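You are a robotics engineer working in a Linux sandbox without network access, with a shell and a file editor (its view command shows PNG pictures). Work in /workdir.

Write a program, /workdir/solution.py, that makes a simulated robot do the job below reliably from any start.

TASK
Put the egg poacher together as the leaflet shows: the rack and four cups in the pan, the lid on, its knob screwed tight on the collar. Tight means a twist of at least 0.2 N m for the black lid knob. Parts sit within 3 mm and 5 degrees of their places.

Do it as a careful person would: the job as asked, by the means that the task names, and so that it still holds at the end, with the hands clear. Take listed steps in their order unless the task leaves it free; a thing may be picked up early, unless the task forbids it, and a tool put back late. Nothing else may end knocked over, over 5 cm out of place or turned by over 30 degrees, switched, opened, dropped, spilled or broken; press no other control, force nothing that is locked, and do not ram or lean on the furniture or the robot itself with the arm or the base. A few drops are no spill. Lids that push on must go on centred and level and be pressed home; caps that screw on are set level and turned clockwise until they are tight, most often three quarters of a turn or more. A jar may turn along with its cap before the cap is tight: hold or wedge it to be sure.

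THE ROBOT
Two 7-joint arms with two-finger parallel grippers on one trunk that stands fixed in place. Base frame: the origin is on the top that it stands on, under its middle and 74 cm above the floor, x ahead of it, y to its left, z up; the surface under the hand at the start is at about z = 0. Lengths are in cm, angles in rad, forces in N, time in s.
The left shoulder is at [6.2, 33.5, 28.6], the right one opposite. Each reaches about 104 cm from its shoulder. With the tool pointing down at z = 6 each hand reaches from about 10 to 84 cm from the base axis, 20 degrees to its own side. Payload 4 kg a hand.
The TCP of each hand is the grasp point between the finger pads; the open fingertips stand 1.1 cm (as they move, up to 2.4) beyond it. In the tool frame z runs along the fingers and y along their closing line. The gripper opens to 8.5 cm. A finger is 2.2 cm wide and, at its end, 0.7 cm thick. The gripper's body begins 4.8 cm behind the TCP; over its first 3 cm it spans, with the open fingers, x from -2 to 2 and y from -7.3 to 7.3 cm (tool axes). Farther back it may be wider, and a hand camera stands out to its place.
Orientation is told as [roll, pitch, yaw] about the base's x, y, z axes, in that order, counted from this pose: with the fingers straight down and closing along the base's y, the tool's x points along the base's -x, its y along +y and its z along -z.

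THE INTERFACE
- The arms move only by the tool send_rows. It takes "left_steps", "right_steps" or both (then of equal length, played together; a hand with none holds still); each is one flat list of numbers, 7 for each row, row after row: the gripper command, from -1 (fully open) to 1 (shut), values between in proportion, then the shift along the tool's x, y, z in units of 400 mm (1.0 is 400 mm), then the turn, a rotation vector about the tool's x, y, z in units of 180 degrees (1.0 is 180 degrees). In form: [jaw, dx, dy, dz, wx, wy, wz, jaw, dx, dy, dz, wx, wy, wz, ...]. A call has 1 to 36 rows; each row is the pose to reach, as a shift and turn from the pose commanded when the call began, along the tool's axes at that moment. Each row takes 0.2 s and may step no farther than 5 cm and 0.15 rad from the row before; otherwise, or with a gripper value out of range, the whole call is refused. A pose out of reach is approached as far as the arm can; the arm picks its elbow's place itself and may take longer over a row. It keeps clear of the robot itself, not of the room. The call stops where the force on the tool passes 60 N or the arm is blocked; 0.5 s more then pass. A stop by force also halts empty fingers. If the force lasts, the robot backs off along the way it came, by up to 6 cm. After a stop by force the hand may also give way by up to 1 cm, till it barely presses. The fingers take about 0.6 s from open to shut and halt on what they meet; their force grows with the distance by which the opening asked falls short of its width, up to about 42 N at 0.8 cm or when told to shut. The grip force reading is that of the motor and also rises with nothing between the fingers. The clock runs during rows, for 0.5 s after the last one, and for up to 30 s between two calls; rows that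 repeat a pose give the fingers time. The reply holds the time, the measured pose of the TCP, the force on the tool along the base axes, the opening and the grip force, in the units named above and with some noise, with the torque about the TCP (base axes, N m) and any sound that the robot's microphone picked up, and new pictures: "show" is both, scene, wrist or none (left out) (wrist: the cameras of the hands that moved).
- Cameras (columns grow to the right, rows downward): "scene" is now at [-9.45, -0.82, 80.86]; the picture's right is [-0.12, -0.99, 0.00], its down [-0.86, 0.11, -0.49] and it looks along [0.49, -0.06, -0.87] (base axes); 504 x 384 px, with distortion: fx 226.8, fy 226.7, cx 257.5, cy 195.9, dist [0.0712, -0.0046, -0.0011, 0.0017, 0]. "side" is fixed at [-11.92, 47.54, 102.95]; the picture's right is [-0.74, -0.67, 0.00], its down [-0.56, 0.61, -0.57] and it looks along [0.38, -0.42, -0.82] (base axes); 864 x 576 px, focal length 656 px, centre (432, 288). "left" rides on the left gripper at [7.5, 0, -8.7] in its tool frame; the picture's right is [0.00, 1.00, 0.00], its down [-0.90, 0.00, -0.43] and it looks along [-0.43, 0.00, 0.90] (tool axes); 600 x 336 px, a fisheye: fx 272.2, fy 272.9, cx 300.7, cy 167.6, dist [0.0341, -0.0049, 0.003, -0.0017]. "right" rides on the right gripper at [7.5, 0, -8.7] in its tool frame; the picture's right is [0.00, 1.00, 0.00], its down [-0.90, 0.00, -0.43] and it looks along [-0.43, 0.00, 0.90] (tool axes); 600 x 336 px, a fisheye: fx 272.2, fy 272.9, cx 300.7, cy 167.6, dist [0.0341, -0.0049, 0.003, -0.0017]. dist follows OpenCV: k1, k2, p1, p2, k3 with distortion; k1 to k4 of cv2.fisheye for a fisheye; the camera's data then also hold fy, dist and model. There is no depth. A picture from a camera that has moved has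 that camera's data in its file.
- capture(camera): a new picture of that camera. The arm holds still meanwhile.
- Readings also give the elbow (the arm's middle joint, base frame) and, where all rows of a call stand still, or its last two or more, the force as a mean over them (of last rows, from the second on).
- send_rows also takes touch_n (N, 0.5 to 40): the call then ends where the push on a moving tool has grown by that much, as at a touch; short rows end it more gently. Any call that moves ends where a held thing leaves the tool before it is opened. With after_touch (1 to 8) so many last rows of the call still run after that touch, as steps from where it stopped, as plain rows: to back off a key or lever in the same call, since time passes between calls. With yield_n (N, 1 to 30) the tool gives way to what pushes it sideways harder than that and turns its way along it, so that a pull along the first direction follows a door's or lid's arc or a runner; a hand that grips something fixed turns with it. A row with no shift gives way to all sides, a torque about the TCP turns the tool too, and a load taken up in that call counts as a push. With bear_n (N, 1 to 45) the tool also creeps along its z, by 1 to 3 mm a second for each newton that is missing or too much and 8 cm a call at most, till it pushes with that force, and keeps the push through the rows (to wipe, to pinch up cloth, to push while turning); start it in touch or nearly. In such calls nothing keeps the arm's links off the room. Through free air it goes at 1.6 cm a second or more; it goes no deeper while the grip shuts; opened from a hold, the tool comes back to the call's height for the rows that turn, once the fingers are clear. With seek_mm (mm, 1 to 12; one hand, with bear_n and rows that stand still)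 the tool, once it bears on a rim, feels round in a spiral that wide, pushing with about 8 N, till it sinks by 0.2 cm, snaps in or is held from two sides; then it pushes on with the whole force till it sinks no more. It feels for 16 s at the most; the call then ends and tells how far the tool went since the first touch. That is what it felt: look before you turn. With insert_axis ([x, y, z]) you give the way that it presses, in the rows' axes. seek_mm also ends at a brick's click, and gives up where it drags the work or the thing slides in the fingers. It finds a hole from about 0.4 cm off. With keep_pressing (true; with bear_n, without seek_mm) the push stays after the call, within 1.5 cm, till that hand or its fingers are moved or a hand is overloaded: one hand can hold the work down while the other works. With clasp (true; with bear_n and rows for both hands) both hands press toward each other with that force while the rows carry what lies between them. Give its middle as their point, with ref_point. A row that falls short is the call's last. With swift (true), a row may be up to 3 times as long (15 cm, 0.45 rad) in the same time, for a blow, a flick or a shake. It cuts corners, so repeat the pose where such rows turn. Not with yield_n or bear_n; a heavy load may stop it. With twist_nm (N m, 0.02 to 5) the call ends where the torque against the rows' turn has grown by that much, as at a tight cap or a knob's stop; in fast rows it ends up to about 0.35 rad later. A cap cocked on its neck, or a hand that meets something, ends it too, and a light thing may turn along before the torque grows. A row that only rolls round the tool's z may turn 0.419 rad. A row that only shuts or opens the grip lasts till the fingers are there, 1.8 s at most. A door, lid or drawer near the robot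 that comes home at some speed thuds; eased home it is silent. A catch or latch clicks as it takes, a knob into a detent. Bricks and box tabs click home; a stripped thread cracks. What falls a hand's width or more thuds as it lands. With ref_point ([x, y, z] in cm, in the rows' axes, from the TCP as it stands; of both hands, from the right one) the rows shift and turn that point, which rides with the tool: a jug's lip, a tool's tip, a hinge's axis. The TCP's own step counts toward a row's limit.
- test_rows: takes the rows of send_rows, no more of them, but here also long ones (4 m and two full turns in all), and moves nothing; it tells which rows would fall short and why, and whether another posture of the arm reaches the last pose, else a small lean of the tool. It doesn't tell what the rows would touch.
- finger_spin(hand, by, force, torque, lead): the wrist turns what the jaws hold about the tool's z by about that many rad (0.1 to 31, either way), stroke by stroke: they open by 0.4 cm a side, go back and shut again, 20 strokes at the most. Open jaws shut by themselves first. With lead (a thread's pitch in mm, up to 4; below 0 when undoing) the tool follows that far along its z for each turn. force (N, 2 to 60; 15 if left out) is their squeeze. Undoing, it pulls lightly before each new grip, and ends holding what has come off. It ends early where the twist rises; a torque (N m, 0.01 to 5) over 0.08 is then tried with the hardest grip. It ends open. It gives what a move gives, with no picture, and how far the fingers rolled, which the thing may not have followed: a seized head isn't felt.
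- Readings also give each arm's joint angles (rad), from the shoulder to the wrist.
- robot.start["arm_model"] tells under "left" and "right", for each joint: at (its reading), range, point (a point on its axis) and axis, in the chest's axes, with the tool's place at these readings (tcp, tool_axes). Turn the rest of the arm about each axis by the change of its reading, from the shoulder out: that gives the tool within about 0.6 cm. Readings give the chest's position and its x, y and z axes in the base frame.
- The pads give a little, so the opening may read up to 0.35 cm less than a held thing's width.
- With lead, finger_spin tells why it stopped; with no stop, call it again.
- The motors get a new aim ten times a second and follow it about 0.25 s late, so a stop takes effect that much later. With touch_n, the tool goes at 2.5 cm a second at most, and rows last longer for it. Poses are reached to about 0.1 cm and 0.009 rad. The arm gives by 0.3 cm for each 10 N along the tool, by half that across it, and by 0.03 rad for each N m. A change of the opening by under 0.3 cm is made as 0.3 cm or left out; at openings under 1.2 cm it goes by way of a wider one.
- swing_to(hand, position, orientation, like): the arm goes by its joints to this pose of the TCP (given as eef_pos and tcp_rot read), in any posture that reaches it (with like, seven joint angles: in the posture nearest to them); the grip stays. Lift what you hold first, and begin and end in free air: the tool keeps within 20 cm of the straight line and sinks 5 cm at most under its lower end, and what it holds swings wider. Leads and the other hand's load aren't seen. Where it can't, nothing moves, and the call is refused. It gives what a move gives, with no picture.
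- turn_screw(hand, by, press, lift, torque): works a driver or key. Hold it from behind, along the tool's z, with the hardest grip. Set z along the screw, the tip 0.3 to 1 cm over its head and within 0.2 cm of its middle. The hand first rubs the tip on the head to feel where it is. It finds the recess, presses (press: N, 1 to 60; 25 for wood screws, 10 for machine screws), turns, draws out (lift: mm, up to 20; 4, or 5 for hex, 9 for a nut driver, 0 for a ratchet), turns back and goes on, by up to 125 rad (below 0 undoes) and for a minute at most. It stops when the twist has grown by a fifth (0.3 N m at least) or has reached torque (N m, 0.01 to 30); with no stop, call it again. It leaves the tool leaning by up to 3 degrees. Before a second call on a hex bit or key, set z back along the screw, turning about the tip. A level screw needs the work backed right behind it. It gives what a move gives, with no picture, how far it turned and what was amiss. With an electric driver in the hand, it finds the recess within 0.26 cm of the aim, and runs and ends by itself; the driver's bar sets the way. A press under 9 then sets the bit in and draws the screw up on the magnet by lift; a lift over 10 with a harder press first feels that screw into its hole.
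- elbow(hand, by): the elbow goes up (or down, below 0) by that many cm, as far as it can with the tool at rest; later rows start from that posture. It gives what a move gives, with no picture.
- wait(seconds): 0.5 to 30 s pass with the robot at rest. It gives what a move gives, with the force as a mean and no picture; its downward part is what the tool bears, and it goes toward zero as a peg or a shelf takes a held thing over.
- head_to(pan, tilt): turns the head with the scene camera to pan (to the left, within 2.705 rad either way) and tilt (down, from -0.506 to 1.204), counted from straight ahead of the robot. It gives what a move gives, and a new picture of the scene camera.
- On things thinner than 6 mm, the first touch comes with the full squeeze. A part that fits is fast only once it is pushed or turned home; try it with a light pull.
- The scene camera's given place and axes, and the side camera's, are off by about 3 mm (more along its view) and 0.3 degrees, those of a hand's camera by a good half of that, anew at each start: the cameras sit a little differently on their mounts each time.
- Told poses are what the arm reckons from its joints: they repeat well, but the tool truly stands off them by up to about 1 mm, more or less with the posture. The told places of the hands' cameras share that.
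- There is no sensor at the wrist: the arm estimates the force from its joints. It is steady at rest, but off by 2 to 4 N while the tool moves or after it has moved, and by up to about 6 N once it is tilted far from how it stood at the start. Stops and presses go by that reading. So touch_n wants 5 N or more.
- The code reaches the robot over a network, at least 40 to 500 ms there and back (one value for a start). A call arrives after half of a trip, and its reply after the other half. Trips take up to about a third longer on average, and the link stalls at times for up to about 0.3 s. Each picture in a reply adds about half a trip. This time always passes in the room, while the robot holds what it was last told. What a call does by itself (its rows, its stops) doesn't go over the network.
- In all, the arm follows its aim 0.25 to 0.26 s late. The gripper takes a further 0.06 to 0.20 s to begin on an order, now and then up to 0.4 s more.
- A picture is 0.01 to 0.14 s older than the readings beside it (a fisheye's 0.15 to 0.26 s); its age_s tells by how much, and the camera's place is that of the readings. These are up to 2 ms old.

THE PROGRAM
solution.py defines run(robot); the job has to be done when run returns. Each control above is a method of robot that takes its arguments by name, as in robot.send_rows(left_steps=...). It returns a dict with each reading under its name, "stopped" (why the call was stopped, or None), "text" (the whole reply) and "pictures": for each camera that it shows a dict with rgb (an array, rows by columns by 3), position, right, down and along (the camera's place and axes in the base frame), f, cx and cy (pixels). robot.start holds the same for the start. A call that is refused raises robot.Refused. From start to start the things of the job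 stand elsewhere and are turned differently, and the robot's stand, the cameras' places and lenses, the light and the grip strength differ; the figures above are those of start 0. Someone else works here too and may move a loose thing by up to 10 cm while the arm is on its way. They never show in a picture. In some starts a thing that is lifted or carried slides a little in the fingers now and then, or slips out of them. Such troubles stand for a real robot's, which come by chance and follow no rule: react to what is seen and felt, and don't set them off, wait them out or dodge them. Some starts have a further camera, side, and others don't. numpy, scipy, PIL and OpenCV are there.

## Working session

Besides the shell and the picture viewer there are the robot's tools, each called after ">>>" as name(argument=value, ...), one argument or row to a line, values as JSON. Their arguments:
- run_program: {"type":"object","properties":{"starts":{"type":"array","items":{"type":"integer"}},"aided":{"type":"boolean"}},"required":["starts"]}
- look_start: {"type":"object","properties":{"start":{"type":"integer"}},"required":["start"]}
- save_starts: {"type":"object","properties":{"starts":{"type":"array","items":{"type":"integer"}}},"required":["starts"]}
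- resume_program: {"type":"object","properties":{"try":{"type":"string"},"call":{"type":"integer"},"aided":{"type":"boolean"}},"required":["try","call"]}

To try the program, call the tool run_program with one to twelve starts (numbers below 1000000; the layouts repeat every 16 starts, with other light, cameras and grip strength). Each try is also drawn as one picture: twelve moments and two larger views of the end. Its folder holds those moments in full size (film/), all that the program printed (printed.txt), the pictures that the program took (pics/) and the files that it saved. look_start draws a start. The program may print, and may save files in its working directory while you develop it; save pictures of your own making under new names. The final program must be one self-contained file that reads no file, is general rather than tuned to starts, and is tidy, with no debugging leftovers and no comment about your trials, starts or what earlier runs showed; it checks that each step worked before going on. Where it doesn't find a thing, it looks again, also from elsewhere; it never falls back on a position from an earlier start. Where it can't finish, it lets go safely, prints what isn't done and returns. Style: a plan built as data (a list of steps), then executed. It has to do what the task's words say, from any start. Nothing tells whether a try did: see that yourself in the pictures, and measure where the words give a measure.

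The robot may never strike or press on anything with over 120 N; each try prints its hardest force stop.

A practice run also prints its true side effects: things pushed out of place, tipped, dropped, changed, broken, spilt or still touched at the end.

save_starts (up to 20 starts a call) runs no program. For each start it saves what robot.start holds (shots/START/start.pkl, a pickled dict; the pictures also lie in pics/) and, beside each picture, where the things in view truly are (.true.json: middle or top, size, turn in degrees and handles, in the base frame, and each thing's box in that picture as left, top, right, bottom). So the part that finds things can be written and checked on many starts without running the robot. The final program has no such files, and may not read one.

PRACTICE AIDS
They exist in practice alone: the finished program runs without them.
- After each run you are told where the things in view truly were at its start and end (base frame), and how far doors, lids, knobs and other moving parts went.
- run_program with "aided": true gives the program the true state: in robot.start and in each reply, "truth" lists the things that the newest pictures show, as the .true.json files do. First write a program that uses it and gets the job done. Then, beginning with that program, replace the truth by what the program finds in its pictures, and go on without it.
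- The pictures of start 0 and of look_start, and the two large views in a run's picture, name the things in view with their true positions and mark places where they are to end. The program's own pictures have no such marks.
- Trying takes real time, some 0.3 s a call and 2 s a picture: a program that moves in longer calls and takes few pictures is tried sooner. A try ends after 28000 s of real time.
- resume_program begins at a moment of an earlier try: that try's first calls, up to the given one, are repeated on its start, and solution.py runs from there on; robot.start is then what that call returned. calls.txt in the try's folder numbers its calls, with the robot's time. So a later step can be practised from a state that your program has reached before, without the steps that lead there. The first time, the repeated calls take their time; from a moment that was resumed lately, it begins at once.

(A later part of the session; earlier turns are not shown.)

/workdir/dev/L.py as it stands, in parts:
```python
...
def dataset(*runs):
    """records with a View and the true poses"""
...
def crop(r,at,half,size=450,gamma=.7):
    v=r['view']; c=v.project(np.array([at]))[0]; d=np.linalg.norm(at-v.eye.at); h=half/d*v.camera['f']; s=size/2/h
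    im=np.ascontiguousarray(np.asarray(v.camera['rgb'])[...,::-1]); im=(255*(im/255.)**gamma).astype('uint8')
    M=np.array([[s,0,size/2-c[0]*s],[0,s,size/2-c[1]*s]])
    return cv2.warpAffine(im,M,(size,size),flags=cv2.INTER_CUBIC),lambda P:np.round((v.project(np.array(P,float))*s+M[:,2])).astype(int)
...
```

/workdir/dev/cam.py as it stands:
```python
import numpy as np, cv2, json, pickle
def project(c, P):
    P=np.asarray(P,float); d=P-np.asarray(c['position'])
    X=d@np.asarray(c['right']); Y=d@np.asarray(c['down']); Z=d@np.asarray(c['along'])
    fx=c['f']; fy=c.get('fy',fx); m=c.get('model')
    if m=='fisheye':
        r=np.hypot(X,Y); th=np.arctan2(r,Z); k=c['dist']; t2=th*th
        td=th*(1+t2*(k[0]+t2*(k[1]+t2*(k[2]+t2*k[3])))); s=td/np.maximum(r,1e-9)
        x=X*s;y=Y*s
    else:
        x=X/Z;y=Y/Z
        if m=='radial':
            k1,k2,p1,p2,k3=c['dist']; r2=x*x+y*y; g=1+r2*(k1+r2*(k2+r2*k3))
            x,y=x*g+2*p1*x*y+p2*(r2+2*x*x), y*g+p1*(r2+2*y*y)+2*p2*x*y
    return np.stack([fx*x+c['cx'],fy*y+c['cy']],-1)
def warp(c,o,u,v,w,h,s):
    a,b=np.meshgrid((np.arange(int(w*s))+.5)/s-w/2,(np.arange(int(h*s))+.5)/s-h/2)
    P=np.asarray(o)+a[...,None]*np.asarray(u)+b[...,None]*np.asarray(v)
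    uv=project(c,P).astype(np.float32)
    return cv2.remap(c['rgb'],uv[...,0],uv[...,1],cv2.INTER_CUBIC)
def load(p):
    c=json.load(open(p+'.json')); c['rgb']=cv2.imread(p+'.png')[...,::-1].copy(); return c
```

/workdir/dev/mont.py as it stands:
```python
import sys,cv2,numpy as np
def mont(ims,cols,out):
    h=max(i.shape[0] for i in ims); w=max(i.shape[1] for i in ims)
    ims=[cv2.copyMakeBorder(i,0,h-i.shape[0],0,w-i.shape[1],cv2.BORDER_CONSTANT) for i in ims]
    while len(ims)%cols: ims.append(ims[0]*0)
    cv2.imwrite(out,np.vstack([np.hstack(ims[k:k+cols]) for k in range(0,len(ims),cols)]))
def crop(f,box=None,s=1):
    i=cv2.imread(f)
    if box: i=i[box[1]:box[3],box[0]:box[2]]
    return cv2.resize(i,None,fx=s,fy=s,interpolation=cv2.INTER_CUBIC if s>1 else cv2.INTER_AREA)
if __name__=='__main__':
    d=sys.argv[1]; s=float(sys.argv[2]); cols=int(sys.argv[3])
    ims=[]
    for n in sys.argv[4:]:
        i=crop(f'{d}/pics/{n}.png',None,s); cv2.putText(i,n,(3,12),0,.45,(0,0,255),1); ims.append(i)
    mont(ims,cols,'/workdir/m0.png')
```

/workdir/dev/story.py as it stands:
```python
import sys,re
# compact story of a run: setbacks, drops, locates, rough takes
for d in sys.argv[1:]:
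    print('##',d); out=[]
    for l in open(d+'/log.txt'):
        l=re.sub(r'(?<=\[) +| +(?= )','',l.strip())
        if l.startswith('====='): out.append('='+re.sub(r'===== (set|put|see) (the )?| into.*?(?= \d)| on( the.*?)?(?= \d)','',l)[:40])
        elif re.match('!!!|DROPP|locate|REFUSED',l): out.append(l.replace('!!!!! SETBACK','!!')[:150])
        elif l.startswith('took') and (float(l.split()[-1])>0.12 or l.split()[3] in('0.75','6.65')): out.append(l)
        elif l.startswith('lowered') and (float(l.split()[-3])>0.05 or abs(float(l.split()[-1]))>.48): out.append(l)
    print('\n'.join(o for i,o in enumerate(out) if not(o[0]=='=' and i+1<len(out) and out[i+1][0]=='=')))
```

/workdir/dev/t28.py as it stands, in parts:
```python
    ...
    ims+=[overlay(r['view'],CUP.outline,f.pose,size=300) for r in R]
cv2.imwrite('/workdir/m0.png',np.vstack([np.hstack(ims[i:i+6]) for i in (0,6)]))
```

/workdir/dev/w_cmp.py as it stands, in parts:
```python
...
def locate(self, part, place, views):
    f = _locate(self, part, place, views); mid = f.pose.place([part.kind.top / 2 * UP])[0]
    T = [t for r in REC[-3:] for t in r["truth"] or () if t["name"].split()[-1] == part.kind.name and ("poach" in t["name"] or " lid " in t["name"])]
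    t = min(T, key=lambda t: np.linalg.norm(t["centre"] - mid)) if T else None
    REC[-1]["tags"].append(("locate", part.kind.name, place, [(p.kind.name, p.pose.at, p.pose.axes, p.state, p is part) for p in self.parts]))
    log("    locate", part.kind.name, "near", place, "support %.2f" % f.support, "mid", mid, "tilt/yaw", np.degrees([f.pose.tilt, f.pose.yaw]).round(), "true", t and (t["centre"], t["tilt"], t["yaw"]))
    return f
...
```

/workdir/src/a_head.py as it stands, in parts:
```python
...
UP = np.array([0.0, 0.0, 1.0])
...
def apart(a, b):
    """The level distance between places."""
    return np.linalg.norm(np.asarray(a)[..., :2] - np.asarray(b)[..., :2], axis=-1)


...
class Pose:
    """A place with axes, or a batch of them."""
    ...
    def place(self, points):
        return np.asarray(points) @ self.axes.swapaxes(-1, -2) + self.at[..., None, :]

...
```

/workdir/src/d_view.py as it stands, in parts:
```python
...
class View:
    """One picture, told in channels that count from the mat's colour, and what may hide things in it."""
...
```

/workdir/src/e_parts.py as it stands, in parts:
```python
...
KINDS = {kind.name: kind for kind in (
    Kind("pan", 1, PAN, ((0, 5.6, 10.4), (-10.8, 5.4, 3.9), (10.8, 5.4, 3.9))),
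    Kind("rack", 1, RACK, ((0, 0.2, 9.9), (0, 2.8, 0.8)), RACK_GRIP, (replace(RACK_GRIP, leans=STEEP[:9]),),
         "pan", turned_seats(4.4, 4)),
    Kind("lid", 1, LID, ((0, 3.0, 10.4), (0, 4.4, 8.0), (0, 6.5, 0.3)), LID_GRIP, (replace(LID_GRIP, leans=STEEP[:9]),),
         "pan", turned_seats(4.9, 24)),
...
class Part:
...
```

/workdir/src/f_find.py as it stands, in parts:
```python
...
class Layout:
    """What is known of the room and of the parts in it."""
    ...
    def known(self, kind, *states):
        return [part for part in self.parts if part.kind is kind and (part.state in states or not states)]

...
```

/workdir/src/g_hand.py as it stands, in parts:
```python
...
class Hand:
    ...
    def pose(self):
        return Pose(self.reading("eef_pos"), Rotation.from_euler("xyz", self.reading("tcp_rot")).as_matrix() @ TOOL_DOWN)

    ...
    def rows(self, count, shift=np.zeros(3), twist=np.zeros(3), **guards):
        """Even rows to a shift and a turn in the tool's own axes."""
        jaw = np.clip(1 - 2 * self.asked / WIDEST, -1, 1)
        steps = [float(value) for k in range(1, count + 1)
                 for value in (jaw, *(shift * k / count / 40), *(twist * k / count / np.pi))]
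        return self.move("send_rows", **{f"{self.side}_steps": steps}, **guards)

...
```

>>> run_program(
  starts=[16,17,18,19,20,21,22,23,25,26,27,28],
  aided=true,
)

```text
start 16: the program ran to its end; ended at 1561 s after 748 calls; force stops 0; side effects: none; picture: runs/016_start16/film.png
truly, at the start (base frame, cm): poacher pan middle [38.8, -15.4, 2.8], turned 89.0 degrees; poacher rack middle [46.3, 29.9, 1.4], turned 144.0 degrees; poaching cup middle [39.5, 6.2, 2.3], turned 22.0 degrees; poaching cup middle [11.2, 9.3, 2.3], turned 80.0 degrees; poaching cup middle [18.5, 24.5, 2.3], turned 46.0 degrees; poaching cup middle [11.2, -17.4, 2.3], turned 110.0 degrees; glass poacher lid middle [52.2, -46.9, 3.3], turned -74.0 degrees; steel lid collar middle [16.5, -30.0, 0.5], turned -70.0 degrees; black lid knob middle [29.8, -38.3, 1.4], turned 166.0 degrees; egg poacher leaflet middle [65.6, -10.1, 13.3], turned -88.0 degrees
truly, at the end (base frame, cm): poacher pan middle [38.8, -15.4, 2.8], turned 89.0 degrees; poacher rack middle [38.7, -15.5, 5.8], turned 90.0 degrees; poaching cup middle [42.4, -19.2, 4.4], turned -52.0 degrees; poaching cup middle [35.0, -11.6, 4.4], turned 135.0 degrees; poaching cup middle [34.9, -19.1, 4.4], turned -135.0 degrees; poaching cup middle [42.6, -11.7, 4.4], turned 43.0 degrees; glass poacher lid middle [49.3, -9.4, 6.7], turned -58.0 degrees; steel lid collar middle [16.5, -30.0, 0.5], turned -70.0 degrees; black lid knob middle [29.8, -38.3, 1.4], turned 166.0 degrees
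set cup 1 into the rack: swing_to was refused: it found no way there; nothing moved
set cup 2 into the rack: the cup slipped out of the fingers
set cup 3 into the rack: the cup has been moved
set cup 4 into the rack: the cup slipped out of the fingers
put the lid on: the lid slipped out of the fingers
put the lid on: the fingers did not close on the lid
put the lid on: the fingers did not close on the lid
put the lid on: the fingers did not close on the lid
put the lid on: the fingers did not close on the lid
put the lid on: the fingers did not close on the lid
put the lid on: the fingers did not close on the lid
put the lid on: the fingers did not close on the lid
put the lid on: the fingers did not close on the lid
put the lid on: the fingers did not close on the lid
put the lid on: the fingers did not close on the lid
put the lid on: the fingers did not close on the lid
Not done: put the lid on; put the collar on the lid's stud; put the knob on the stud
real s 2419 sim 1536.8

start 17: the program ran to its end; ended at 1126 s after 606 calls; force stops 0; side effects: none; picture: runs/016_start17/film.png
truly, at the start (base frame, cm): poacher pan middle [35.4, -20.6, 2.8], turned -90.0 degrees; poacher rack middle [42.6, 6.8, 1.4], turned -81.0 degrees; poaching cup middle [8.4, -12.0, 2.3], turned 35.0 degrees; poaching cup middle [24.5, 9.8, 2.3], turned -99.0 degrees; poaching cup middle [14.7, 22.8, 2.3], turned 0.0 degrees; poaching cup middle [18.9, -10.6, 2.3], turned -93.0 degrees; glass poacher lid middle [43.7, -51.3, 3.3], turned -86.0 degrees; steel lid collar middle [28.5, -38.9, 0.5], turned 169.0 degrees; black lid knob middle [13.8, -28.5, 1.4], turned -114.0 degrees; egg poacher leaflet middle [66.8, -20.6, 13.3], turned -90.0 degrees
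truly, at the end (base frame, cm): poacher pan middle [35.4, -20.6, 2.8], turned -90.0 degrees; poacher rack middle [35.3, -20.5, 5.8], turned -90.0 degrees; poaching cup middle [31.6, -16.7, 4.4], turned 135.0 degrees; poaching cup middle [39.0, -24.1, 4.4], turned -44.0 degrees; poaching cup middle [31.7, -24.3, 4.4], turned -136.0 degrees; poaching cup middle [39.1, -16.8, 4.4], turned 45.0 degrees; glass poacher lid middle [35.4, -20.5, 8.2], turned -26.0 degrees; steel lid collar middle [35.3, -20.4, 9.8], turned 154.0 degrees; black lid knob middle [35.4, -20.5, 12.0], turned 25.0 degrees
set the rack into the pan: the rack slipped out of the fingers
set cup 1 into the rack: swing_to was refused: it found no way there; nothing moved
set cup 2 into the rack: the cup slipped out of the fingers
set cup 2 into the rack: the cup slipped out of the fingers
set cup 4 into the rack: the cup slipped out of the fingers
put the knob on the stud: the knob slipped out of the fingers
put the knob on the stud: the knob slipped out of the fingers
put the knob on the stud: the knob slipped out of the fingers
The egg poacher is put together.
real s 1912 sim 1119.5

start 18: the program ran to its end; ended at 1840 s after 703 calls; force stops 0; side effects: none; picture: runs/016_start18/film.png
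truly, at the start (base frame, cm): poacher pan middle [39.9, -9.7, 2.8], turned -178.0 degrees; poacher rack middle [44.4, 13.9, 1.4], turned -90.0 degrees; poaching cup middle [15.8, -2.0, 2.3], turned 6.0 degrees; poaching cup middle [7.6, 15.8, 2.3], turned 51.0 degrees; poaching cup middle [27.2, 31.2, 2.3], turned -17.0 degrees; poaching cup middle [26.7, -31.1, 2.3], turned -6.0 degrees; glass poacher lid middle [44.6, -42.6, 3.3], turned -92.0 degrees; steel lid collar middle [16.8, -38.7, 0.5], turned 94.0 degrees; black lid knob middle [16.3, -27.8, 1.4], turned -69.0 degrees; egg poacher leaflet middle [66.8, -10.6, 13.3], turned -90.0 degrees
truly, at the end (base frame, cm): poacher pan middle [40.0, -9.8, 2.8], turned -177.0 degrees; poacher rack middle [40.1, -9.7, 5.8], turned -178.0 degrees; poaching cup middle [44.1, -13.0, 6.7], turned -5.0 degrees; poaching cup middle [43.7, -5.7, 4.4], turned 48.0 degrees; poaching cup middle [36.5, -13.7, 4.4], turned -133.0 degrees; poaching cup middle [44.0, -13.4, 4.4], turned -57.0 degrees; glass poacher lid middle [37.8, -43.9, 3.3], turned -92.0 degrees; steel lid collar middle [16.8, -38.7, 0.5], turned 94.0 degrees; black lid knob middle [16.3, -27.8, 1.4], turned -69.0 degrees
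set cup 1 into the rack: the fingers did not close on the cup
set cup 1 into the rack: the right hand fell short (stopped in row 3 (right hand): the arm was blocked (hand on something outside); the commanded pose is now the measured one)
set cup 2 into the rack: the cup slipped out of the fingers
set cup 2 into the rack: the fingers met something above the cup
set cup 4 into the rack: the cup slipped out of the fingers
set cup 4 into the rack: the fingers met something above the cup
set cup 4 into the rack: the fingers met something above the cup
set cup 4 into the rack: the fingers met something above the cup
set cup 4 into the rack: the fingers did not close on the cup
set cup 4 into the rack: the fingers met something above the cup
set cup 4 into the rack: the fingers met something above the cup
set cup 4 into the rack: the fingers met something above the cup
set cup 4 into the rack: the fingers met something above the cup
set cup 4 into the rack: the fingers met something above the cup
set cup 4 into the rack: the fingers met something above the cup
set cup 4 into the rack: the fingers met something above the cup
Not done: set cup 4 into the rack; see that all four cups sit in the rack; put the lid on; put the collar on the lid's stud; put the knob on the stud
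real s 2867 sim 1818.0

start 19: the program ran to its end; ended at 2028 s after 875 calls; force stops 0; side effects: none; picture: runs/016_start19/film.png
truly, at the start (base frame, cm): poacher pan middle [38.0, -16.7, 2.8], turned -178.0 degrees; poacher rack middle [43.6, 10.9, 1.4], turned -79.0 degrees; poaching cup middle [24.3, 2.3, 2.3], turned 2.0 degrees; poaching cup middle [14.7, 15.7, 2.3], turned -105.0 degrees; poaching cup middle [16.5, 27.7, 2.3], turned -65.0 degrees; poaching cup middle [14.5, -19.2, 2.3], turned -77.0 degrees; glass poacher lid middle [43.0, -43.4, 3.3], turned -95.0 degrees; steel lid collar middle [32.2, -60.1, 0.5], turned -128.0 degrees; black lid knob middle [19.1, -52.1, 1.4], turned -104.0 degrees; egg poacher leaflet middle [66.8, -15.6, 13.3], turned -90.0 degrees
truly, at the end (base frame, cm): poacher pan middle [38.4, -16.0, 2.8], turned -175.0 degrees; poacher rack middle [38.5, -15.9, 5.8], turned -83.0 degrees; poaching cup middle [24.0, 3.0, 2.3], turned -30.0 degrees; poaching cup middle [41.8, -11.8, 4.4], turned 51.0 degrees; poaching cup middle [34.3, -12.5, 4.4], turned 141.0 degrees; poaching cup middle [35.1, -20.2, 4.4], turned -128.0 degrees; glass poacher lid middle [43.0, -43.4, 3.3], turned -95.0 degrees; steel lid collar middle [32.2, -60.1, 0.5], turned -128.0 degrees; black lid knob middle [19.1, -52.1, 1.4], turned -104.0 degrees
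set cup 1 into the rack: swing_to was refused: it found no way there; nothing moved
set cup 2 into the rack: the cup slipped out of the fingers
set cup 4 into the rack: the cup slipped out of the fingers
set cup 4 into the rack: the fingers met something above the cup
set cup 4 into the rack: the fingers did not close on the cup
set cup 4 into the rack: the fingers did not close on the cup
set cup 4 into the rack: the fingers met something above the cup
set cup 4 into the rack: the fingers did not close on the cup
set cup 4 into the rack: the fingers did not close on the cup
set cup 4 into the rack: the fingers met something above the cup
set cup 4 into the rack: the fingers met something above the cup
set cup 4 into the rack: the fingers met something above the cup
set cup 4 into the rack: the fingers met something above the cup
see that all four cups sit in the rack: the cup sits askew
see that all four cups sit in the rack: the pan is not where it was
see that all four cups sit in the rack: the pan is not where it was
see that all four cups sit in the rack: the pan is not where it was
see that all four cups sit in the rack: the pan is not where it was
see that all four cups sit in the rack: the pan is not where it was
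see that all four cups sit in the rack: the pan is not where it was
see that all four cups sit in the rack: the pan is not where it was
see that all four cups sit in the rack: the pan is not where it was
see that all four cups sit in the rack: the pan is not where it was
see that all four cups sit in the rack: the pan is not where it was
see that all four cups sit in the rack: the pan is not where it was
Not done: see that all four cups sit in the rack; put the lid on; put the collar on the lid's stud; put the knob on the stud
real s 2962 sim 2003.8

start 20: the program ran to its end; ended at 831 s after 516 calls; force stops 0; side effects: none; picture: runs/016_start20/film.png
truly, at the start (base frame, cm): poacher pan middle [35.4, 9.4, 2.8], turned -90.0 degrees; poacher rack middle [43.4, 36.9, 1.4], turned -70.0 degrees; poaching cup middle [15.7, 22.4, 2.3], turned -7.0 degrees; poaching cup middle [21.5, 38.2, 2.3], turned 54.0 degrees; poaching cup middle [15.9, 57.4, 2.3], turned -65.0 degrees; poaching cup middle [17.4, -1.5, 2.3], turned -31.0 degrees; glass poacher lid middle [47.9, -30.6, 3.3], turned -151.0 degrees; steel lid collar middle [16.5, -14.0, 0.5], turned 17.0 degrees; black lid knob middle [29.4, -25.0, 1.4], turned 51.0 degrees; egg poacher leaflet middle [66.8, 9.4, 13.3], turned -90.0 degrees
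truly, at the end (base frame, cm): poacher pan middle [35.4, 9.4, 2.8], turned -90.0 degrees; poacher rack middle [35.4, 9.4, 5.8], turned -90.0 degrees; poaching cup middle [39.3, 5.6, 4.4], turned -44.0 degrees; poaching cup middle [31.6, 5.7, 4.4], turned -135.0 degrees; poaching cup middle [31.7, 13.3, 4.4], turned 137.0 degrees; poaching cup middle [39.3, 13.1, 4.4], turned 45.0 degrees; glass poacher lid middle [35.3, 9.5, 8.2], turned -164.0 degrees; steel lid collar middle [35.3, 9.5, 9.8], turned 60.0 degrees; black lid knob middle [35.3, 9.5, 12.0], turned 133.0 degrees
set the rack into the pan: the rack slipped out of the fingers
set cup 1 into the rack: swing_to was refused: it found no way there; nothing moved
set cup 3 into the rack: the cup slipped out of the fingers
set cup 4 into the rack: the cup slipped out of the fingers
put the collar on the lid's stud: the collar slipped out of the fingers
put the collar on the lid's stud: swing_to was refused: it found no way there; nothing moved
put the knob on the stud: the knob slipped out of the fingers
The egg poacher is put together.
real s 1551 sim 827.9

start 21: the program ran to its end; ended at 1061 s after 590 calls; force stops 0; side effects: none; picture: runs/016_start21/film.png
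truly, at the start (base frame, cm): poacher pan middle [38.9, 9.6, 2.8], turned -89.0 degrees; poacher rack middle [44.9, 46.1, 1.4], turned 177.0 degrees; poaching cup middle [8.5, 15.0, 2.3], turned 108.0 degrees; poaching cup middle [17.8, 35.8, 2.3], turned 118.0 degrees; poaching cup middle [26.4, 60.7, 2.3], turned 42.0 degrees; poaching cup middle [16.5, -2.2, 2.3], turned 145.0 degrees; glass poacher lid middle [38.0, -18.7, 3.3], turned -88.0 degrees; steel lid collar middle [21.7, -19.2, 0.5], turned -119.0 degrees; black lid knob middle [35.4, -34.4, 1.4], turned -108.0 degrees; egg poacher leaflet middle [66.6, 6.1, 13.3], turned -91.0 degrees
truly, at the end (base frame, cm): poacher pan middle [39.0, 9.4, 2.8], turned -92.0 degrees; poacher rack middle [39.0, 9.4, 5.8], turned 179.0 degrees; poaching cup middle [35.3, 13.2, 4.4], turned 134.0 degrees; poaching cup middle [35.3, 5.7, 4.4], turned -137.0 degrees; poaching cup middle [43.0, 13.2, 4.4], turned 42.0 degrees; poaching cup middle [42.7, 5.4, 4.5], turned -46.0 degrees; glass poacher lid middle [39.0, 9.6, 8.2], turned -126.0 degrees; steel lid collar middle [39.1, 9.5, 9.8], turned -82.0 degrees; black lid knob middle [39.0, 9.6, 12.0], turned 44.0 degrees
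set the rack into the pan: the rack slipped out of the fingers
set the rack into the pan: the rack slipped out of the fingers
set the rack into the pan: the rack slipped out of the fingers
set cup 1 into the rack: swing_to was refused: it found no way there; nothing moved
set cup 2 into the rack: the cup slipped out of the fingers
set cup 2 into the rack: swing_to was refused: it found no way there; nothing moved
set cup 2 into the rack: the cup slipped out of the fingers
set cup 4 into the rack: swing_to was refused: it found no way there; nothing moved
set cup 4 into the rack: the cup slipped out of the fingers
put the collar on the lid's stud: the collar slipped out of the fingers
put the knob on the stud: swing_to was refused: it found no way there; nothing moved
The egg poacher is put together.
real s 1862 sim 1053.2

start 22: the program ran to its end; ended at 1225 s after 653 calls; force stops 0; side effects: none; picture: runs/016_start22/film.png
truly, at the start (base frame, cm): poacher pan middle [35.4, 4.4, 2.8], turned -90.0 degrees; poacher rack middle [43.4, 31.9, 1.4], turned -70.0 degrees; poaching cup middle [22.6, 24.5, 2.3], turned -9.0 degrees; poaching cup middle [16.1, 8.9, 2.3], turned 20.0 degrees; poaching cup middle [20.0, 38.0, 2.3], turned -161.0 degrees; poaching cup middle [9.7, -19.0, 2.3], turned -117.0 degrees; glass poacher lid middle [36.3, -37.3, 3.3], turned 167.0 degrees; steel lid collar middle [25.0, -15.6, 0.5], turned -9.0 degrees; black lid knob middle [10.9, 0.6, 1.4], turned 2.0 degrees; egg poacher leaflet middle [66.8, 4.4, 13.3], turned -90.0 degrees
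truly, at the end (base frame, cm): poacher pan middle [35.4, 4.4, 2.8], turned -90.0 degrees; poacher rack middle [35.3, 4.5, 5.8], turned -89.0 degrees; poaching cup middle [39.2, 8.2, 4.4], turned 45.0 degrees; poaching cup middle [31.6, 8.2, 4.4], turned 135.0 degrees; poaching cup middle [31.5, 0.6, 4.4], turned -135.0 degrees; poaching cup middle [39.2, 0.6, 4.4], turned -45.0 degrees; glass poacher lid middle [35.4, 4.5, 8.2], turned 167.0 degrees; steel lid collar middle [35.4, 4.5, 9.8], turned 5.0 degrees; black lid knob middle [6.3, -5.4, 1.8], turned 116.0 degrees
set the rack into the pan: the rack slipped out of the fingers
set cup 1 into the rack: the fingers did not close on the cup
set cup 1 into the rack: swing_to was refused: it found no way there; nothing moved
set cup 2 into the rack: the cup slipped out of the fingers
set cup 4 into the rack: the cup slipped out of the fingers
put the knob on the stud: the knob slipped out of the fingers
put the knob on the stud: no arm can get there
put the knob on the stud: no arm can get there
put the knob on the stud: no arm can get there
put the knob on the stud: no arm can get there
put the knob on the stud: no arm can get there
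put the knob on the stud: no arm can get there
put the knob on the stud: no arm can get there
put the knob on the stud: no arm can get there
put the knob on the stud: no arm can get there
put the knob on the stud: no arm can get there
put the knob on the stud: no arm can get there
Not done: put the knob on the stud
real s 1996 sim 1212.4

start 23: the program ran to its end; ended at 1536 s after 655 calls; force stops 0; side effects: none; picture: runs/016_start23/film.png
truly, at the start (base frame, cm): poacher pan middle [30.4, -0.6, 2.8], turned -90.0 degrees; poacher rack middle [39.2, 30.5, 1.4], turned -78.0 degrees; poaching cup middle [11.7, -6.5, 2.3], turned -156.0 degrees; poaching cup middle [21.0, 19.8, 2.3], turned 29.0 degrees; poaching cup middle [19.6, 36.4, 2.3], turned -3.0 degrees; poaching cup middle [12.9, -20.1, 2.3], turned 133.0 degrees; glass poacher lid middle [37.8, -30.7, 3.3], turned -91.0 degrees; steel lid collar middle [19.0, -37.6, 0.5], turned -96.0 degrees; black lid knob middle [23.2, -19.0, 1.4], turned -20.0 degrees; egg poacher leaflet middle [61.8, -0.6, 13.3], turned -90.0 degrees
truly, at the end (base frame, cm): poacher pan middle [30.4, -0.6, 2.8], turned -90.0 degrees; poacher rack middle [30.3, -0.6, 5.8], turned -90.0 degrees; poaching cup middle [11.7, -6.5, 2.3], turned -156.0 degrees; poaching cup middle [34.2, -4.3, 4.4], turned -45.0 degrees; poaching cup middle [34.0, -4.1, 6.6], turned 22.0 degrees; poaching cup middle [26.5, 3.3, 4.4], turned 135.0 degrees; glass poacher lid middle [37.8, -30.7, 3.3], turned -91.0 degrees; steel lid collar middle [19.0, -37.6, 0.5], turned -96.0 degrees; black lid knob middle [23.2, -19.0, 1.4], turned -20.0 degrees
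set the rack into the pan: the rack slipped out of the fingers
set cup 1 into the rack: the cup slipped out of the fingers
set cup 3 into the rack: the cup slipped out of the fingers
set cup 3 into the rack: the fingers did not close on the cup
set cup 3 into the rack: the fingers did not close on the cup
set cup 3 into the rack: the fingers did not close on the cup
set cup 3 into the rack: the fingers met something above the cup
set cup 3 into the rack: the fingers did not close on the cup
set cup 3 into the rack: the fingers did not close on the cup
set cup 3 into the rack: the fingers did not close on the cup
set cup 3 into the rack: the fingers did not close on the cup
set cup 3 into the rack: the fingers did not close on the cup
set cup 3 into the rack: the fingers did not close on the cup
set cup 3 into the rack: the fingers met something above the cup
Not done: set cup 3 into the rack; set cup 4 into the rack; see that all four cups sit in the rack; put the lid on; put the collar on the lid's stud; put the knob on the stud
real s 2424 sim 1510.2

start 25: the program ran to its end; ended at 1600 s after 725 calls; force stops 0; side effects: none; picture: runs/016_start25/film.png
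truly, at the start (base frame, cm): poacher pan middle [38.4, -7.8, 2.8], turned -84.0 degrees; poacher rack middle [46.4, 31.8, 1.4], turned 136.0 degrees; poaching cup middle [17.7, -3.3, 2.3], turned 26.0 degrees; poaching cup middle [10.3, 7.2, 2.3], turned -98.0 degrees; poaching cup middle [14.1, 21.4, 2.3], turned 172.0 degrees; poaching cup middle [16.8, -21.7, 2.3], turned -25.0 degrees; glass poacher lid middle [39.2, -42.1, 3.3], turned -83.0 degrees; steel lid collar middle [23.2, -36.5, 0.5], turned -23.0 degrees; black lid knob middle [19.7, -45.1, 1.4], turned 52.0 degrees; egg poacher leaflet middle [65.2, -13.4, 13.3], turned -86.0 degrees
truly, at the end (base frame, cm): poacher pan middle [38.4, -7.8, 2.8], turned -84.0 degrees; poacher rack middle [38.4, -7.9, 5.8], turned -84.0 degrees; poaching cup middle [42.6, -11.2, 4.4], turned -39.0 degrees; poaching cup middle [34.3, -4.5, 4.4], turned 141.0 degrees; poaching cup middle [35.2, -12.0, 4.4], turned -129.0 degrees; poaching cup middle [41.8, -3.7, 4.4], turned 52.0 degrees; glass poacher lid middle [38.5, -7.6, 8.2], turned -71.0 degrees; steel lid collar middle [38.5, -7.6, 9.8], turned 42.0 degrees; black lid knob middle [38.5, -7.6, 12.0], turned -165.0 degrees
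set the rack into the pan: the rack slipped out of the fingers
set cup 1 into the rack: swing_to was refused: it found no way there; nothing moved
set cup 2 into the rack: the cup slipped out of the fingers
set cup 3 into the rack: the cup has been moved
set cup 4 into the rack: the cup slipped out of the fingers
put the collar on the lid's stud: the collar sits askew
put the collar on the lid's stud: the collar is nowhere to be seen
put the collar on the lid's stud: the collar slipped out of the fingers
put the knob on the stud: the knob slipped out of the fingers
The egg poacher is put together.
real s 2474 sim 1592.9

start 26: the program ran to its end; ended at 994 s after 516 calls; force stops 0; side effects: none; picture: runs/016_start26/film.png
truly, at the start (base frame, cm): poacher pan middle [35.4, -10.6, 2.8], turned -90.0 degrees; poacher rack middle [43.4, 16.9, 1.4], turned -70.0 degrees; poaching cup middle [18.6, 4.4, 2.3], turned -38.0 degrees; poaching cup middle [22.2, 17.7, 2.3], turned 42.0 degrees; poaching cup middle [21.7, 30.4, 2.3], turned -58.0 degrees; poaching cup middle [27.0, -33.4, 2.3], turned 8.0 degrees; glass poacher lid middle [44.4, -37.1, 3.3], turned -179.0 degrees; steel lid collar middle [14.2, -19.7, 0.5], turned -46.0 degrees; black lid knob middle [16.0, -27.3, 1.4], turned 76.0 degrees; egg poacher leaflet middle [67.2, -11.5, 13.3], turned -90.0 degrees
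truly, at the end (base frame, cm): poacher pan middle [35.4, -10.6, 2.8], turned -90.0 degrees; poacher rack middle [35.3, -10.6, 5.8], turned -90.0 degrees; poaching cup middle [39.2, -7.0, 4.4], turned 45.0 degrees; poaching cup middle [39.2, -14.2, 4.4], turned -45.0 degrees; poaching cup middle [31.7, -14.4, 4.4], turned -135.0 degrees; poaching cup middle [31.6, -6.6, 4.4], turned 134.0 degrees; glass poacher lid middle [35.5, -10.5, 8.2], turned -119.0 degrees; steel lid collar middle [35.5, -10.5, 9.8], turned 0.0 degrees; black lid knob middle [35.5, -10.5, 12.0], turned 135.0 degrees
set the rack into the pan: the rack slipped out of the fingers
set the rack into the pan: the rack slipped out of the fingers
set the rack into the pan: the pan is not where it was
set the rack into the pan: the rack has been moved
set cup 1 into the rack: swing_to was refused: it found no way there; nothing moved
set cup 2 into the rack: the cup came to rest +2.5 cm off its seat's height
set cup 2 into the rack: the cup came to rest +2.4 cm off its seat's height
set cup 2 into the rack: the cup came to rest +2.4 cm off its seat's height
set cup 3 into the rack: the cup slipped out of the fingers
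set cup 4 into the rack: the cup slipped out of the fingers
put the knob on the stud: swing_to was refused: it found no way there; nothing moved
The egg poacher is put together.
real s 1683 sim 988.5

start 27: the program ran to its end; ended at 1565 s after 622 calls; force stops 0; side effects: none; picture: runs/016_start27/film.png
truly, at the start (base frame, cm): poacher pan middle [30.4, -15.6, 2.8], turned -90.0 degrees; poacher rack middle [38.6, 14.4, 1.4], turned -77.0 degrees; poaching cup middle [5.8, -14.1, 2.3], turned -101.0 degrees; poaching cup middle [18.4, 9.2, 2.3], turned -16.0 degrees; poaching cup middle [2.8, 12.6, 2.3], turned -171.0 degrees; poaching cup middle [17.7, -39.0, 2.3], turned 159.0 degrees; glass poacher lid middle [38.1, -46.4, 3.3], turned -103.0 degrees; steel lid collar middle [16.0, -48.9, 0.5], turned 17.0 degrees; black lid knob middle [24.3, -62.4, 1.4], turned -179.0 degrees; egg poacher leaflet middle [61.8, -15.6, 13.3], turned -90.0 degrees
truly, at the end (base frame, cm): poacher pan middle [30.3, -15.6, 2.8], turned -90.0 degrees; poacher rack middle [30.2, -15.6, 5.8], turned 90.0 degrees; poaching cup middle [26.5, -19.1, 5.6], turned -39.0 degrees; poaching cup middle [34.0, -19.4, 4.4], turned -44.0 degrees; poaching cup middle [2.8, 12.6, 2.3], turned -171.0 degrees; poaching cup middle [17.7, -39.0, 2.3], turned 159.0 degrees; glass poacher lid middle [38.1, -46.4, 3.3], turned -103.0 degrees; steel lid collar middle [16.0, -48.9, 0.5], turned 17.0 degrees; black lid knob middle [24.3, -62.4, 1.4], turned -179.0 degrees
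set the rack into the pan: the rack slipped out of the fingers
set cup 1 into the rack: swing_to was refused: it found no way there; nothing moved
set cup 2 into the rack: the cup slipped out of the fingers
set cup 2 into the rack: the fingers did not close on the cup
set cup 2 into the rack: the fingers did not close on the cup
set cup 2 into the rack: the fingers did not close on the cup
set cup 2 into the rack: the fingers did not close on the cup
set cup 2 into the rack: the fingers did not close on the cup
set cup 2 into the rack: the fingers did not close on the cup
set cup 2 into the rack: the fingers did not close on the cup
set cup 2 into the rack: the fingers did not close on the cup
set cup 2 into the rack: the fingers did not close on the cup
set cup 2 into the rack: the fingers did not close on the cup
set cup 2 into the rack: the fingers did not close on the cup
Not done: set cup 2 into the rack; set cup 3 into the rack; set cup 4 into the rack; see that all four cups sit in the rack; put the lid on; put the collar on the lid's stud; put the knob on the stud
real s 2430 sim 1540.7

start 28: the program ran to its end; ended at 1321 s after 645 calls; force stops 0; side effects: none; picture: runs/016_start28/film.png
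truly, at the start (base frame, cm): poacher pan middle [35.4, 9.4, 2.8], turned -90.0 degrees; poacher rack middle [43.4, 36.9, 1.4], turned -70.0 degrees; poaching cup middle [9.2, 22.0, 2.3], turned 23.0 degrees; poaching cup middle [17.1, 37.5, 2.3], turned 179.0 degrees; poaching cup middle [28.0, 42.8, 2.3], turned -60.0 degrees; poaching cup middle [14.5, 0.9, 2.3], turned 173.0 degrees; glass poacher lid middle [43.2, -20.7, 3.3], turned -83.0 degrees; steel lid collar middle [15.5, -13.2, 0.5], turned 62.0 degrees; black lid knob middle [12.1, -22.1, 1.4], turned -100.0 degrees; egg poacher leaflet middle [66.8, 9.4, 13.3], turned -90.0 degrees
truly, at the end (base frame, cm): poacher pan middle [35.4, 9.4, 2.8], turned -90.0 degrees; poacher rack middle [35.4, 9.4, 5.8], turned 91.0 degrees; poaching cup middle [31.7, 5.7, 4.4], turned -135.0 degrees; poaching cup middle [39.1, 5.6, 4.4], turned -44.0 degrees; poaching cup middle [31.5, 13.1, 4.4], turned 137.0 degrees; poaching cup middle [39.0, 13.1, 4.4], turned 46.0 degrees; glass poacher lid middle [35.6, 9.4, 8.2], turned 0.0 degrees; steel lid collar middle [35.6, 9.4, 9.8], turned -52.0 degrees; black lid knob middle [35.6, 9.4, 12.0], turned -142.0 degrees
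set the rack into the pan: the rack slipped out of the fingers
set cup 1 into the rack: swing_to was refused: it found no way there; nothing moved
set cup 2 into the rack: the cup slipped out of the fingers
set cup 4 into the rack: the cup slipped out of the fingers
put the lid on: the lid slipped out of the fingers
put the collar on the lid's stud: the collar slipped out of the fingers
put the knob on the stud: the knob slipped out of the fingers
The egg poacher is put together.
real s 2184 sim 1314.5
```

```bash
cd /workdir/runs && python3 ../dev/story.py 016_start18 016_start23 016_start27 | grep -v "^DROPS" | cut -c1-135 | sed 's/the fingers //; s/support //; s/tilt\/yaw //; s/ out of the fingers//' | awk '/^##/{n=0} n++<34'
```

```text
## 016_start18
=cup 1 85.5
!! did not close on the cup
locate cup near [27.31 31.24 0. ] 0.93 mid [27.83 30.69 2.4 ] [3. -10.] true ([27.9, 30.8, 2.3], 0, -9.0)
!! the right hand fell short (stopped in row 3 (right hand): the arm was blocked (hand on something outside); the commanded pose is now
=cup 2 222.2
DROPPING cup over [39.09 -18.56 11.25]
!! the cup slipped
locate cup near [39.06 -18.61 0. ] 0.81 mid [44.2 -12.81 5.93] [134. -72.] true ([44.1, -13.0, 6.0], 134, -77.0)
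locate cup near [39.72 -9.8 0. ] 0.84 mid [44.14 -12.81 5.92] [133. -60.] true ([44.1, -13.0, 6.0], 134, -77.0)
!! met something above the cup
locate cup near [43.32 -14.28 7.49] 0.78 mid [43.69 -13.5 5.88] [67. 3.] true ([43.6, -13.7, 5.7], 70, -1.0)
locate cup near [40.12 -9.8 0. ] 0.85 mid [43.77 -13.65 5.81] [72. -18.] true ([43.6, -13.7, 5.7], 70, -1.0)
took cup grip 0.75 reads 0.6 23.4 lean 1.02 tilt 1.25
lowered [36. 15. 0.] tilt 0.00 short 0.56
locate cup near [36.01 15.01 0.58] 0.92 mid [34.81 15.47 2.39] [2. 69.] true ([34.8, 15.4, 2.3], 0, 69.0)
=cup 4 646.2
DROPPING cup over [40.73 -12.22 11.18]
!! the cup slipped
locate cup near [40.73 -12.19 0. ] 0.56 mid [36.44 -13.78 4.31] [160. -50.] true ([36.2, -13.8, 4.4], 0, -134.0)
!! met something above the cup
locate cup near [36.35 -14.55 6.47] 0.59 mid [36.41 -13.96 4.29] [161. -137.] true ([36.5, -13.9, 4.4], 0, -133.0)
locate cup near [40.14 -9.83 0. ] 0.47 mid [43.8 -5.66 5.32] [15. 118.] true ([43.6, -5.9, 4.4], 0, 48.0)
!! met something above the cup
locate cup near [36.17 -14.69 6.46] 0.63 mid [36.51 -13.91 4.35] [159. -45.] true ([36.5, -13.9, 4.4], 0, -133.0)
locate cup near [40.18 -9.78 0. ] 0.52 mid [36.62 -13.84 4.34] [159. 37.] true ([36.5, -13.9, 4.4], 0, -133.0)
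!! met something above the cup
locate cup near [37.07 -14.49 6.5 ] 0.53 mid [36.54 -13.92 5.29] [20. -132.] true ([36.5, -13.9, 4.4], 0, -133.0)
locate cup near [39.79 -9.78 0. ] 0.55 mid [36.4 -13.95 5.28] [18. 101.] true ([36.5, -13.9, 4.4], 0, -133.0)
!! did not close on the cup
locate cup near [35.71 -13.75 3.1 ] 0.57 mid [36.61 -13.82 4.36] [159. -51.] true ([36.5, -13.9, 4.4], 0, -133.0)
locate cup near [39.97 -9.68 0. ] 0.61 mid [43.63 -5.91 4.43] [161. -79.] true ([43.6, -5.9, 4.4], 0, 48.0)
!! met something above the cup
locate cup near [44.32 -6.25 6.59] 0.62 mid [43.74 -5.91 4.34] [159. -75.] true ([43.6, -5.9, 4.4], 0, 48.0)
## 016_start23
=rack 39.6
DROPPING rack over [28.2 4.86 10.44]
!! the rack slipped
locate rack near [28.22 4.98 0. ] 0.87 mid [28.24 5.01 7. ] [0. -74.] true ([28.3, 4.9, 7.0], 0, -165.0)
=cup 1 180.2
!! the cup slipped
locate cup near [20.91 20.84 0. ] 0.88 mid [27.14 22.13 2.37] [2. 17.] true ([27.2, 22.0, 2.3], 0, 17.0)
=cup 3 331.2
DROPPING cup over [32.31 -3.03 11.21]
!! the cup slipped
locate cup near [32.3 -3.03 0. ] 0.57 mid [26.37 3.61 5.17] [12. -172.] true ([26.5, 3.3, 4.4], 0, 135.0)
!! did not close on the cup
locate cup near [25.92 3.82 2.92] 0.61 mid [26.38 3.35 5.32] [18. 128.] true ([26.5, 3.3, 4.4], 0, 135.0)
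locate cup near [30.39 -0.33 0. ] 0.54 mid [26.25 3.24 5.26] [16. -105.] true ([26.5, 3.3, 4.4], 0, 135.0)
!! did not close on the cup
locate cup near [25.77 3.68 3.13] 0.55 mid [26.37 3.46 5.33] [19. 157.] true ([26.5, 3.3, 4.4], 0, 135.0)
locate cup near [30.28 -0.47 0. ] 0.54 mid [26.44 3.46 5.31] [14. 165.] true ([26.5, 3.3, 4.4], 0, 135.0)
!! did not close on the cup
locate cup near [25.8 3.95 3.15] 0.53 mid [26.51 3.35 4.42] [160. -4.] true ([26.5, 3.3, 4.4], 0, 135.0)
locate cup near [30.39 -0.3 0. ] 0.56 mid [26.54 3.49 4.44] [157. 125.] true ([26.5, 3.3, 4.4], 0, 135.0)
!! met something above the cup
locate cup near [26.02 4.2 6.56] 0.59 mid [26.37 3.37 5.32] [16. 162.] true ([26.5, 3.3, 4.4], 0, 135.0)
locate cup near [30.23 -0.35 0. ] 0.48 mid [26.42 3.59 5.31] [16. 66.] true ([26.5, 3.3, 4.4], 0, 135.0)
!! did not close on the cup
locate cup near [25.74 3.49 3.12] 0.67 mid [26.42 3.32 5.39] [16. 125.] true ([26.5, 3.3, 4.4], 0, 135.0)
locate cup near [30.37 -0.58 0. ] 0.58 mid [26.46 3.16 4.35] [157. 113.] true ([26.5, 3.3, 4.4], 0, 135.0)
!! did not close on the cup
locate cup near [25.81 3.14 3.18] 0.57 mid [26.44 3.47 5.3 ] [18. 154.] true ([26.5, 3.3, 4.4], 0, 135.0)
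locate cup near [30.42 -0.58 0. ] 0.53 mid [26.51 3.41 5.3 ] [15. -5.] true ([26.5, 3.3, 4.4], 0, 135.0)
!! did not close on the cup
locate cup near [26.16 4.12 3.11] 0.64 mid [26.42 3.46 5.29] [15. 107.] true ([26.5, 3.3, 4.4], 0, 135.0)
locate cup near [30.45 -0.31 0. ] 0.49 mid [26.28 3.44 5.22] [13. 106.] true ([26.5, 3.3, 4.4], 0, 135.0)
!! did not close on the cup
## 016_start27
=rack 41.2
DROPPING rack over [26.49 -8.62 10.51]
!! the rack slipped
locate rack near [26.5 -8.6 0. ] 0.92 mid [26.47 -8.53 7. ] [0. -29.] true ([26.6, -8.6, 7.0], 0, -120.0)
=cup 1 194.8
!! swing_to was refused: it found no way there; nothing moved
REFUSED swing_to swing_to was refused: it found no way there; nothing moved
=cup 2 255.5
DROPPING cup over [30.43 -15.3 11.18]
!! the cup slipped
locate cup near [30.4 -15.29 0. ] 0.55 mid [34.41 -19.15 5.32] [15. 96.] true ([34.4, -19.2, 4.4], 0, -44.0)
!! did not close on the cup
locate cup near [34.91 -18.87 3.09] 0.58 mid [34.22 -19.26 4.47] [161. -129.] true ([34.4, -19.2, 4.4], 0, -44.0)
locate cup near [30.42 -15.55 0. ] 0.61 mid [34.44 -19.31 5.26] [14. -13.] true ([34.4, -19.2, 4.4], 0, -44.0)
!! did not close on the cup
locate cup near [34.56 -19.85 3.03] 0.62 mid [34.32 -19.21 5.24] [17. -56.] true ([34.4, -19.2, 4.4], 0, -44.0)
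locate cup near [30.4 -15.55 0. ] 0.60 mid [34.41 -19.21 5.3 ] [16. 76.] true ([34.4, -19.2, 4.4], 0, -44.0)
!! did not close on the cup
locate cup near [34.3 -19.9 3.05] 0.59 mid [34.39 -19.21 5.29] [15. -43.] true ([34.4, -19.2, 4.4], 0, -44.0)
locate cup near [30.28 -15.49 0. ] 0.59 mid [34.4 -19.29 5.27] [15. -19.] true ([34.4, -19.2, 4.4], 0, -44.0)
!! did not close on the cup
locate cup near [35. -19.14 3.08] 0.67 mid [34.39 -19.2 5.3 ] [15. -45.] true ([34.4, -19.2, 4.4], 0, -44.0)
locate cup near [30.31 -15.56 0. ] 0.61 mid [34.32 -19.33 5.24] [14. 179.] true ([34.4, -19.2, 4.4], 0, -44.0)
!! did not close on the cup
locate cup near [34.97 -19.07 3.08] 0.66 mid [34.4 -19.13 5.32] [16. -18.] true ([34.4, -19.2, 4.4], 0, -44.0)
locate cup near [30.41 -15.56 0. ] 0.59 mid [34.43 -19.31 5.27] [13. 154.] true ([34.4, -19.2, 4.4], 0, -44.0)
!! did not close on the cup
locate cup near [35.01 -19.12 3.1 ] 0.62 mid [34.38 -19.14 5.33] [17. -49.] true ([34.4, -19.2, 4.4], 0, -44.0)
locate cup near [30.34 -15.59 0. ] 0.52 mid [34.47 -19.29 5.29] [15. -72.] true ([34.4, -19.2, 4.4], 0, -44.0)
!! did not close on the cup
locate cup near [34.98 -18.81 3.14] 0.61 mid [34.39 -19.24 5.3 ] [13. -35.] true ([34.4, -19.2, 4.4], 0, -44.0)
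locate cup near [30.47 -15.57 0. ] 0.61 mid [34.36 -19.28 5.27] [16. -177.] true ([34.4, -19.2, 4.4], 0, -44.0)
!! did not close on the cup
```

```bash
cd /workdir/dev && cat > mkloc.py <<'EOF'
"""collects the locate cases of runs into one pickle"""
from L import *
out=[]
for run in sys.argv[2:]:
    D=dataset(run)
    for i,r in enumerate(D):
        for t in r['tags']:
            if t[0]=='locate':
                R=D[i-2:i+1]; T={}
                for x in R:
                    for k,tt in x['true']: T[(k,tuple(np.round(tt['centre'],0)))]=(k,tt)
                out.append(dict(run=run,n=r['n'],kind=t[1],place=t[2],parts=t[3],true=list(T.values()),
                    views=[({**x['pic'],'rgb':cv2.imencode('.png',x['pic']['rgb'])[1]},x['view'].balls,x['view'].eye.at) for x in R]))
pickle.dump(out,open(sys.argv[1],'wb')); print(len(out))
EOF
cat >> L.py <<'EOF'
def loc_case(c):
    """layout, part, views and the true stray thing of a recorded locate case"""
    views=[]
    for pic,balls,at in c['views']:
        v=View({**pic,'rgb':cv2.imdecode(pic['rgb'],1)},balls); v.eye=Pose(at,v.eye.axes); views.append(v)
    lay=Layout(None)
    for k,at,ax,state,me in c['parts']:
        lay.parts.append(Part(KINDS[k],Pose(at,ax),state))
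        if me: part=lay.parts[-1]
    T=[t for k,t in c['true'] if k==c['kind']]
    for p in lay.known(part.kind):
        if p is not part and T:
            d=[np.linalg.norm(t['centre']-p.pose.place([p.kind.top/2*UP])[0]) for t in T]
            if min(d)<1.5: T.pop(int(np.argmin(d)))
    return lay,part,views,(T[0] if T else None)
EOF
python3 mkloc.py loc16.pkl $(cd ../runs; ls -d 016_*) && cat > t30.py <<'EOF'
from L import *
C=pickle.load(open('loc16.pkl','rb')); last=None; keep=[]
for i,c in enumerate(C):
    lay,part,views,t=loc_case(c)
    key=(c['run'],c['kind'],t and tuple(np.round(np.array(t['centre'])/1.5)),t and round(t['tilt']/10))
    if key!=last and t and apart(t['centre'],c['place'])<12 and (t['tilt']>3 or t['centre'][2]>part.kind.top/2+.3): print(i,c['run'][-2:],c['kind'],t['centre'],t['tilt'],end=' | ')
    last=key
EOF
python3 t30.py
```

```text
196
0 16 cup [35.1, -19.1, 4.4] 0 | 2 16 cup [46.4, -15.8, 7.3] 8 | 3 16 lid [48.1, -10.7, 7.0] 24 | 5 16 lid [48.7, -9.6, 6.8] 23 | 24 17 rack [37.3, -26.3, 7.0] 0 | 25 17 cup [31.5, -24.0, 5.7] 48 | 28 17 cup [41.0, -22.4, 7.3] 0 | 30 17 knob [42.2, 14.1, 1.4] 180 | 32 17 knob [40.9, 9.0, 1.6] 68 | 33 17 knob [36.8, -24.4, 10.6] 5 | 35 18 cup [44.1, -13.0, 6.0] 134 | 37 18 cup [43.6, -13.7, 5.7] 70 | 40 18 cup [43.5, -13.2, 6.6] 35 | 59 18 cup [43.8, -12.9, 7.0] 62 | 60 19 cup [41.9, -13.1, 5.7] 38 | 62 19 cup [41.7, -20.2, 6.7] 30 | 63 19 cup [41.8, -20.3, 6.6] 34 | 74 19 cup [41.8, -20.4, 6.6] 35 | 77 19 cup [42.5, -18.6, 6.9] 30 | 81 19 cup [42.6, -19.2, 4.4] 0 | 82 20 rack [38.0, 13.4, 7.0] 0 | 83 20 cup [35.3, 13.1, 7.3] 0 | 84 20 cup [43.7, 11.6, 7.7] 12 | 85 20 collar [38.3, 5.9, 9.6] 5 | 86 20 knob [39.1, 12.7, 10.5] 5 | 87 21 rack [35.3, 12.5, 7.0] 0 | 90 21 cup [42.8, 13.1, 6.7] 45 | 95 21 cup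 [42.6, 5.9, 6.4] 22 | 97 21 collar [34.0, 8.3, 9.5] 5 | 98 22 rack [38.3, 10.3, 7.0] 0 | 101 22 cup [38.9, 0.9, 5.6] 36 | 102 22 cup [38.8, 1.2, 6.1] 58 | 115 23 rack [28.3, 4.9, 7.0] 0 | 117 23 cup [34.0, -4.1, 6.6] 36 | 138 25 rack [38.0, -2.5, 7.0] 0 | 140 25 cup [45.4, -6.1, 7.0] 0 | 143 25 cup [34.1, -4.6, 5.6] 46 | 145 25 collar [38.4, -7.7, 9.8] 0 | 152 25 knob [23.5, -52.1, 1.4] 180 | 153 25 knob [37.3, 18.0, 1.8] 96 | 154 26 rack [37.7, -5.3, 7.0] 0 | 157 26 cup [31.3, -13.9, 6.1] 54 | 160 27 rack [26.6, -8.6, 7.0] 0 | 161 27 cup [26.9, -19.1, 5.6] 50 | 180 27 cup [26.5, -19.1, 5.6] 39 | 182 28 rack [41.1, 7.3, 7.0] 0 | 184 28 cup [31.9, 5.9, 5.7] 63 | 188 28 cup [31.9, 5.7, 6.0] 93 | 194 28 knob [19.4, 5.2, 1.6] 68 | 
```

```bash
cd /workdir/dev && cat > t31.py <<'EOF'
from L import *
C=pickle.load(open(sys.argv[1],'rb')); rows=[]
for i in map(int,sys.argv[2:]):
    lay,part,views,t=loc_case(C[i]); half=part.kind.radius+3.5
    ims=[crop({'view':v},np.array(t['centre']),half,250,.8)[0] for v in views]
    cv2.putText(ims[0],f"{i} {t['tilt']}",(3,15),0,.55,(0,0,255),2); rows.append(np.hstack(ims))
if len(rows)%2: rows.append(rows[0]*0)
cv2.imwrite('/workdir/m0.png',np.vstack([np.hstack(rows[i:i+2]) for i in range(0,len(rows),2)]))
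EOF
python3 t31.py loc16.pkl 0 35 40 62 117 161 188 3
```

```text
(no output)
```

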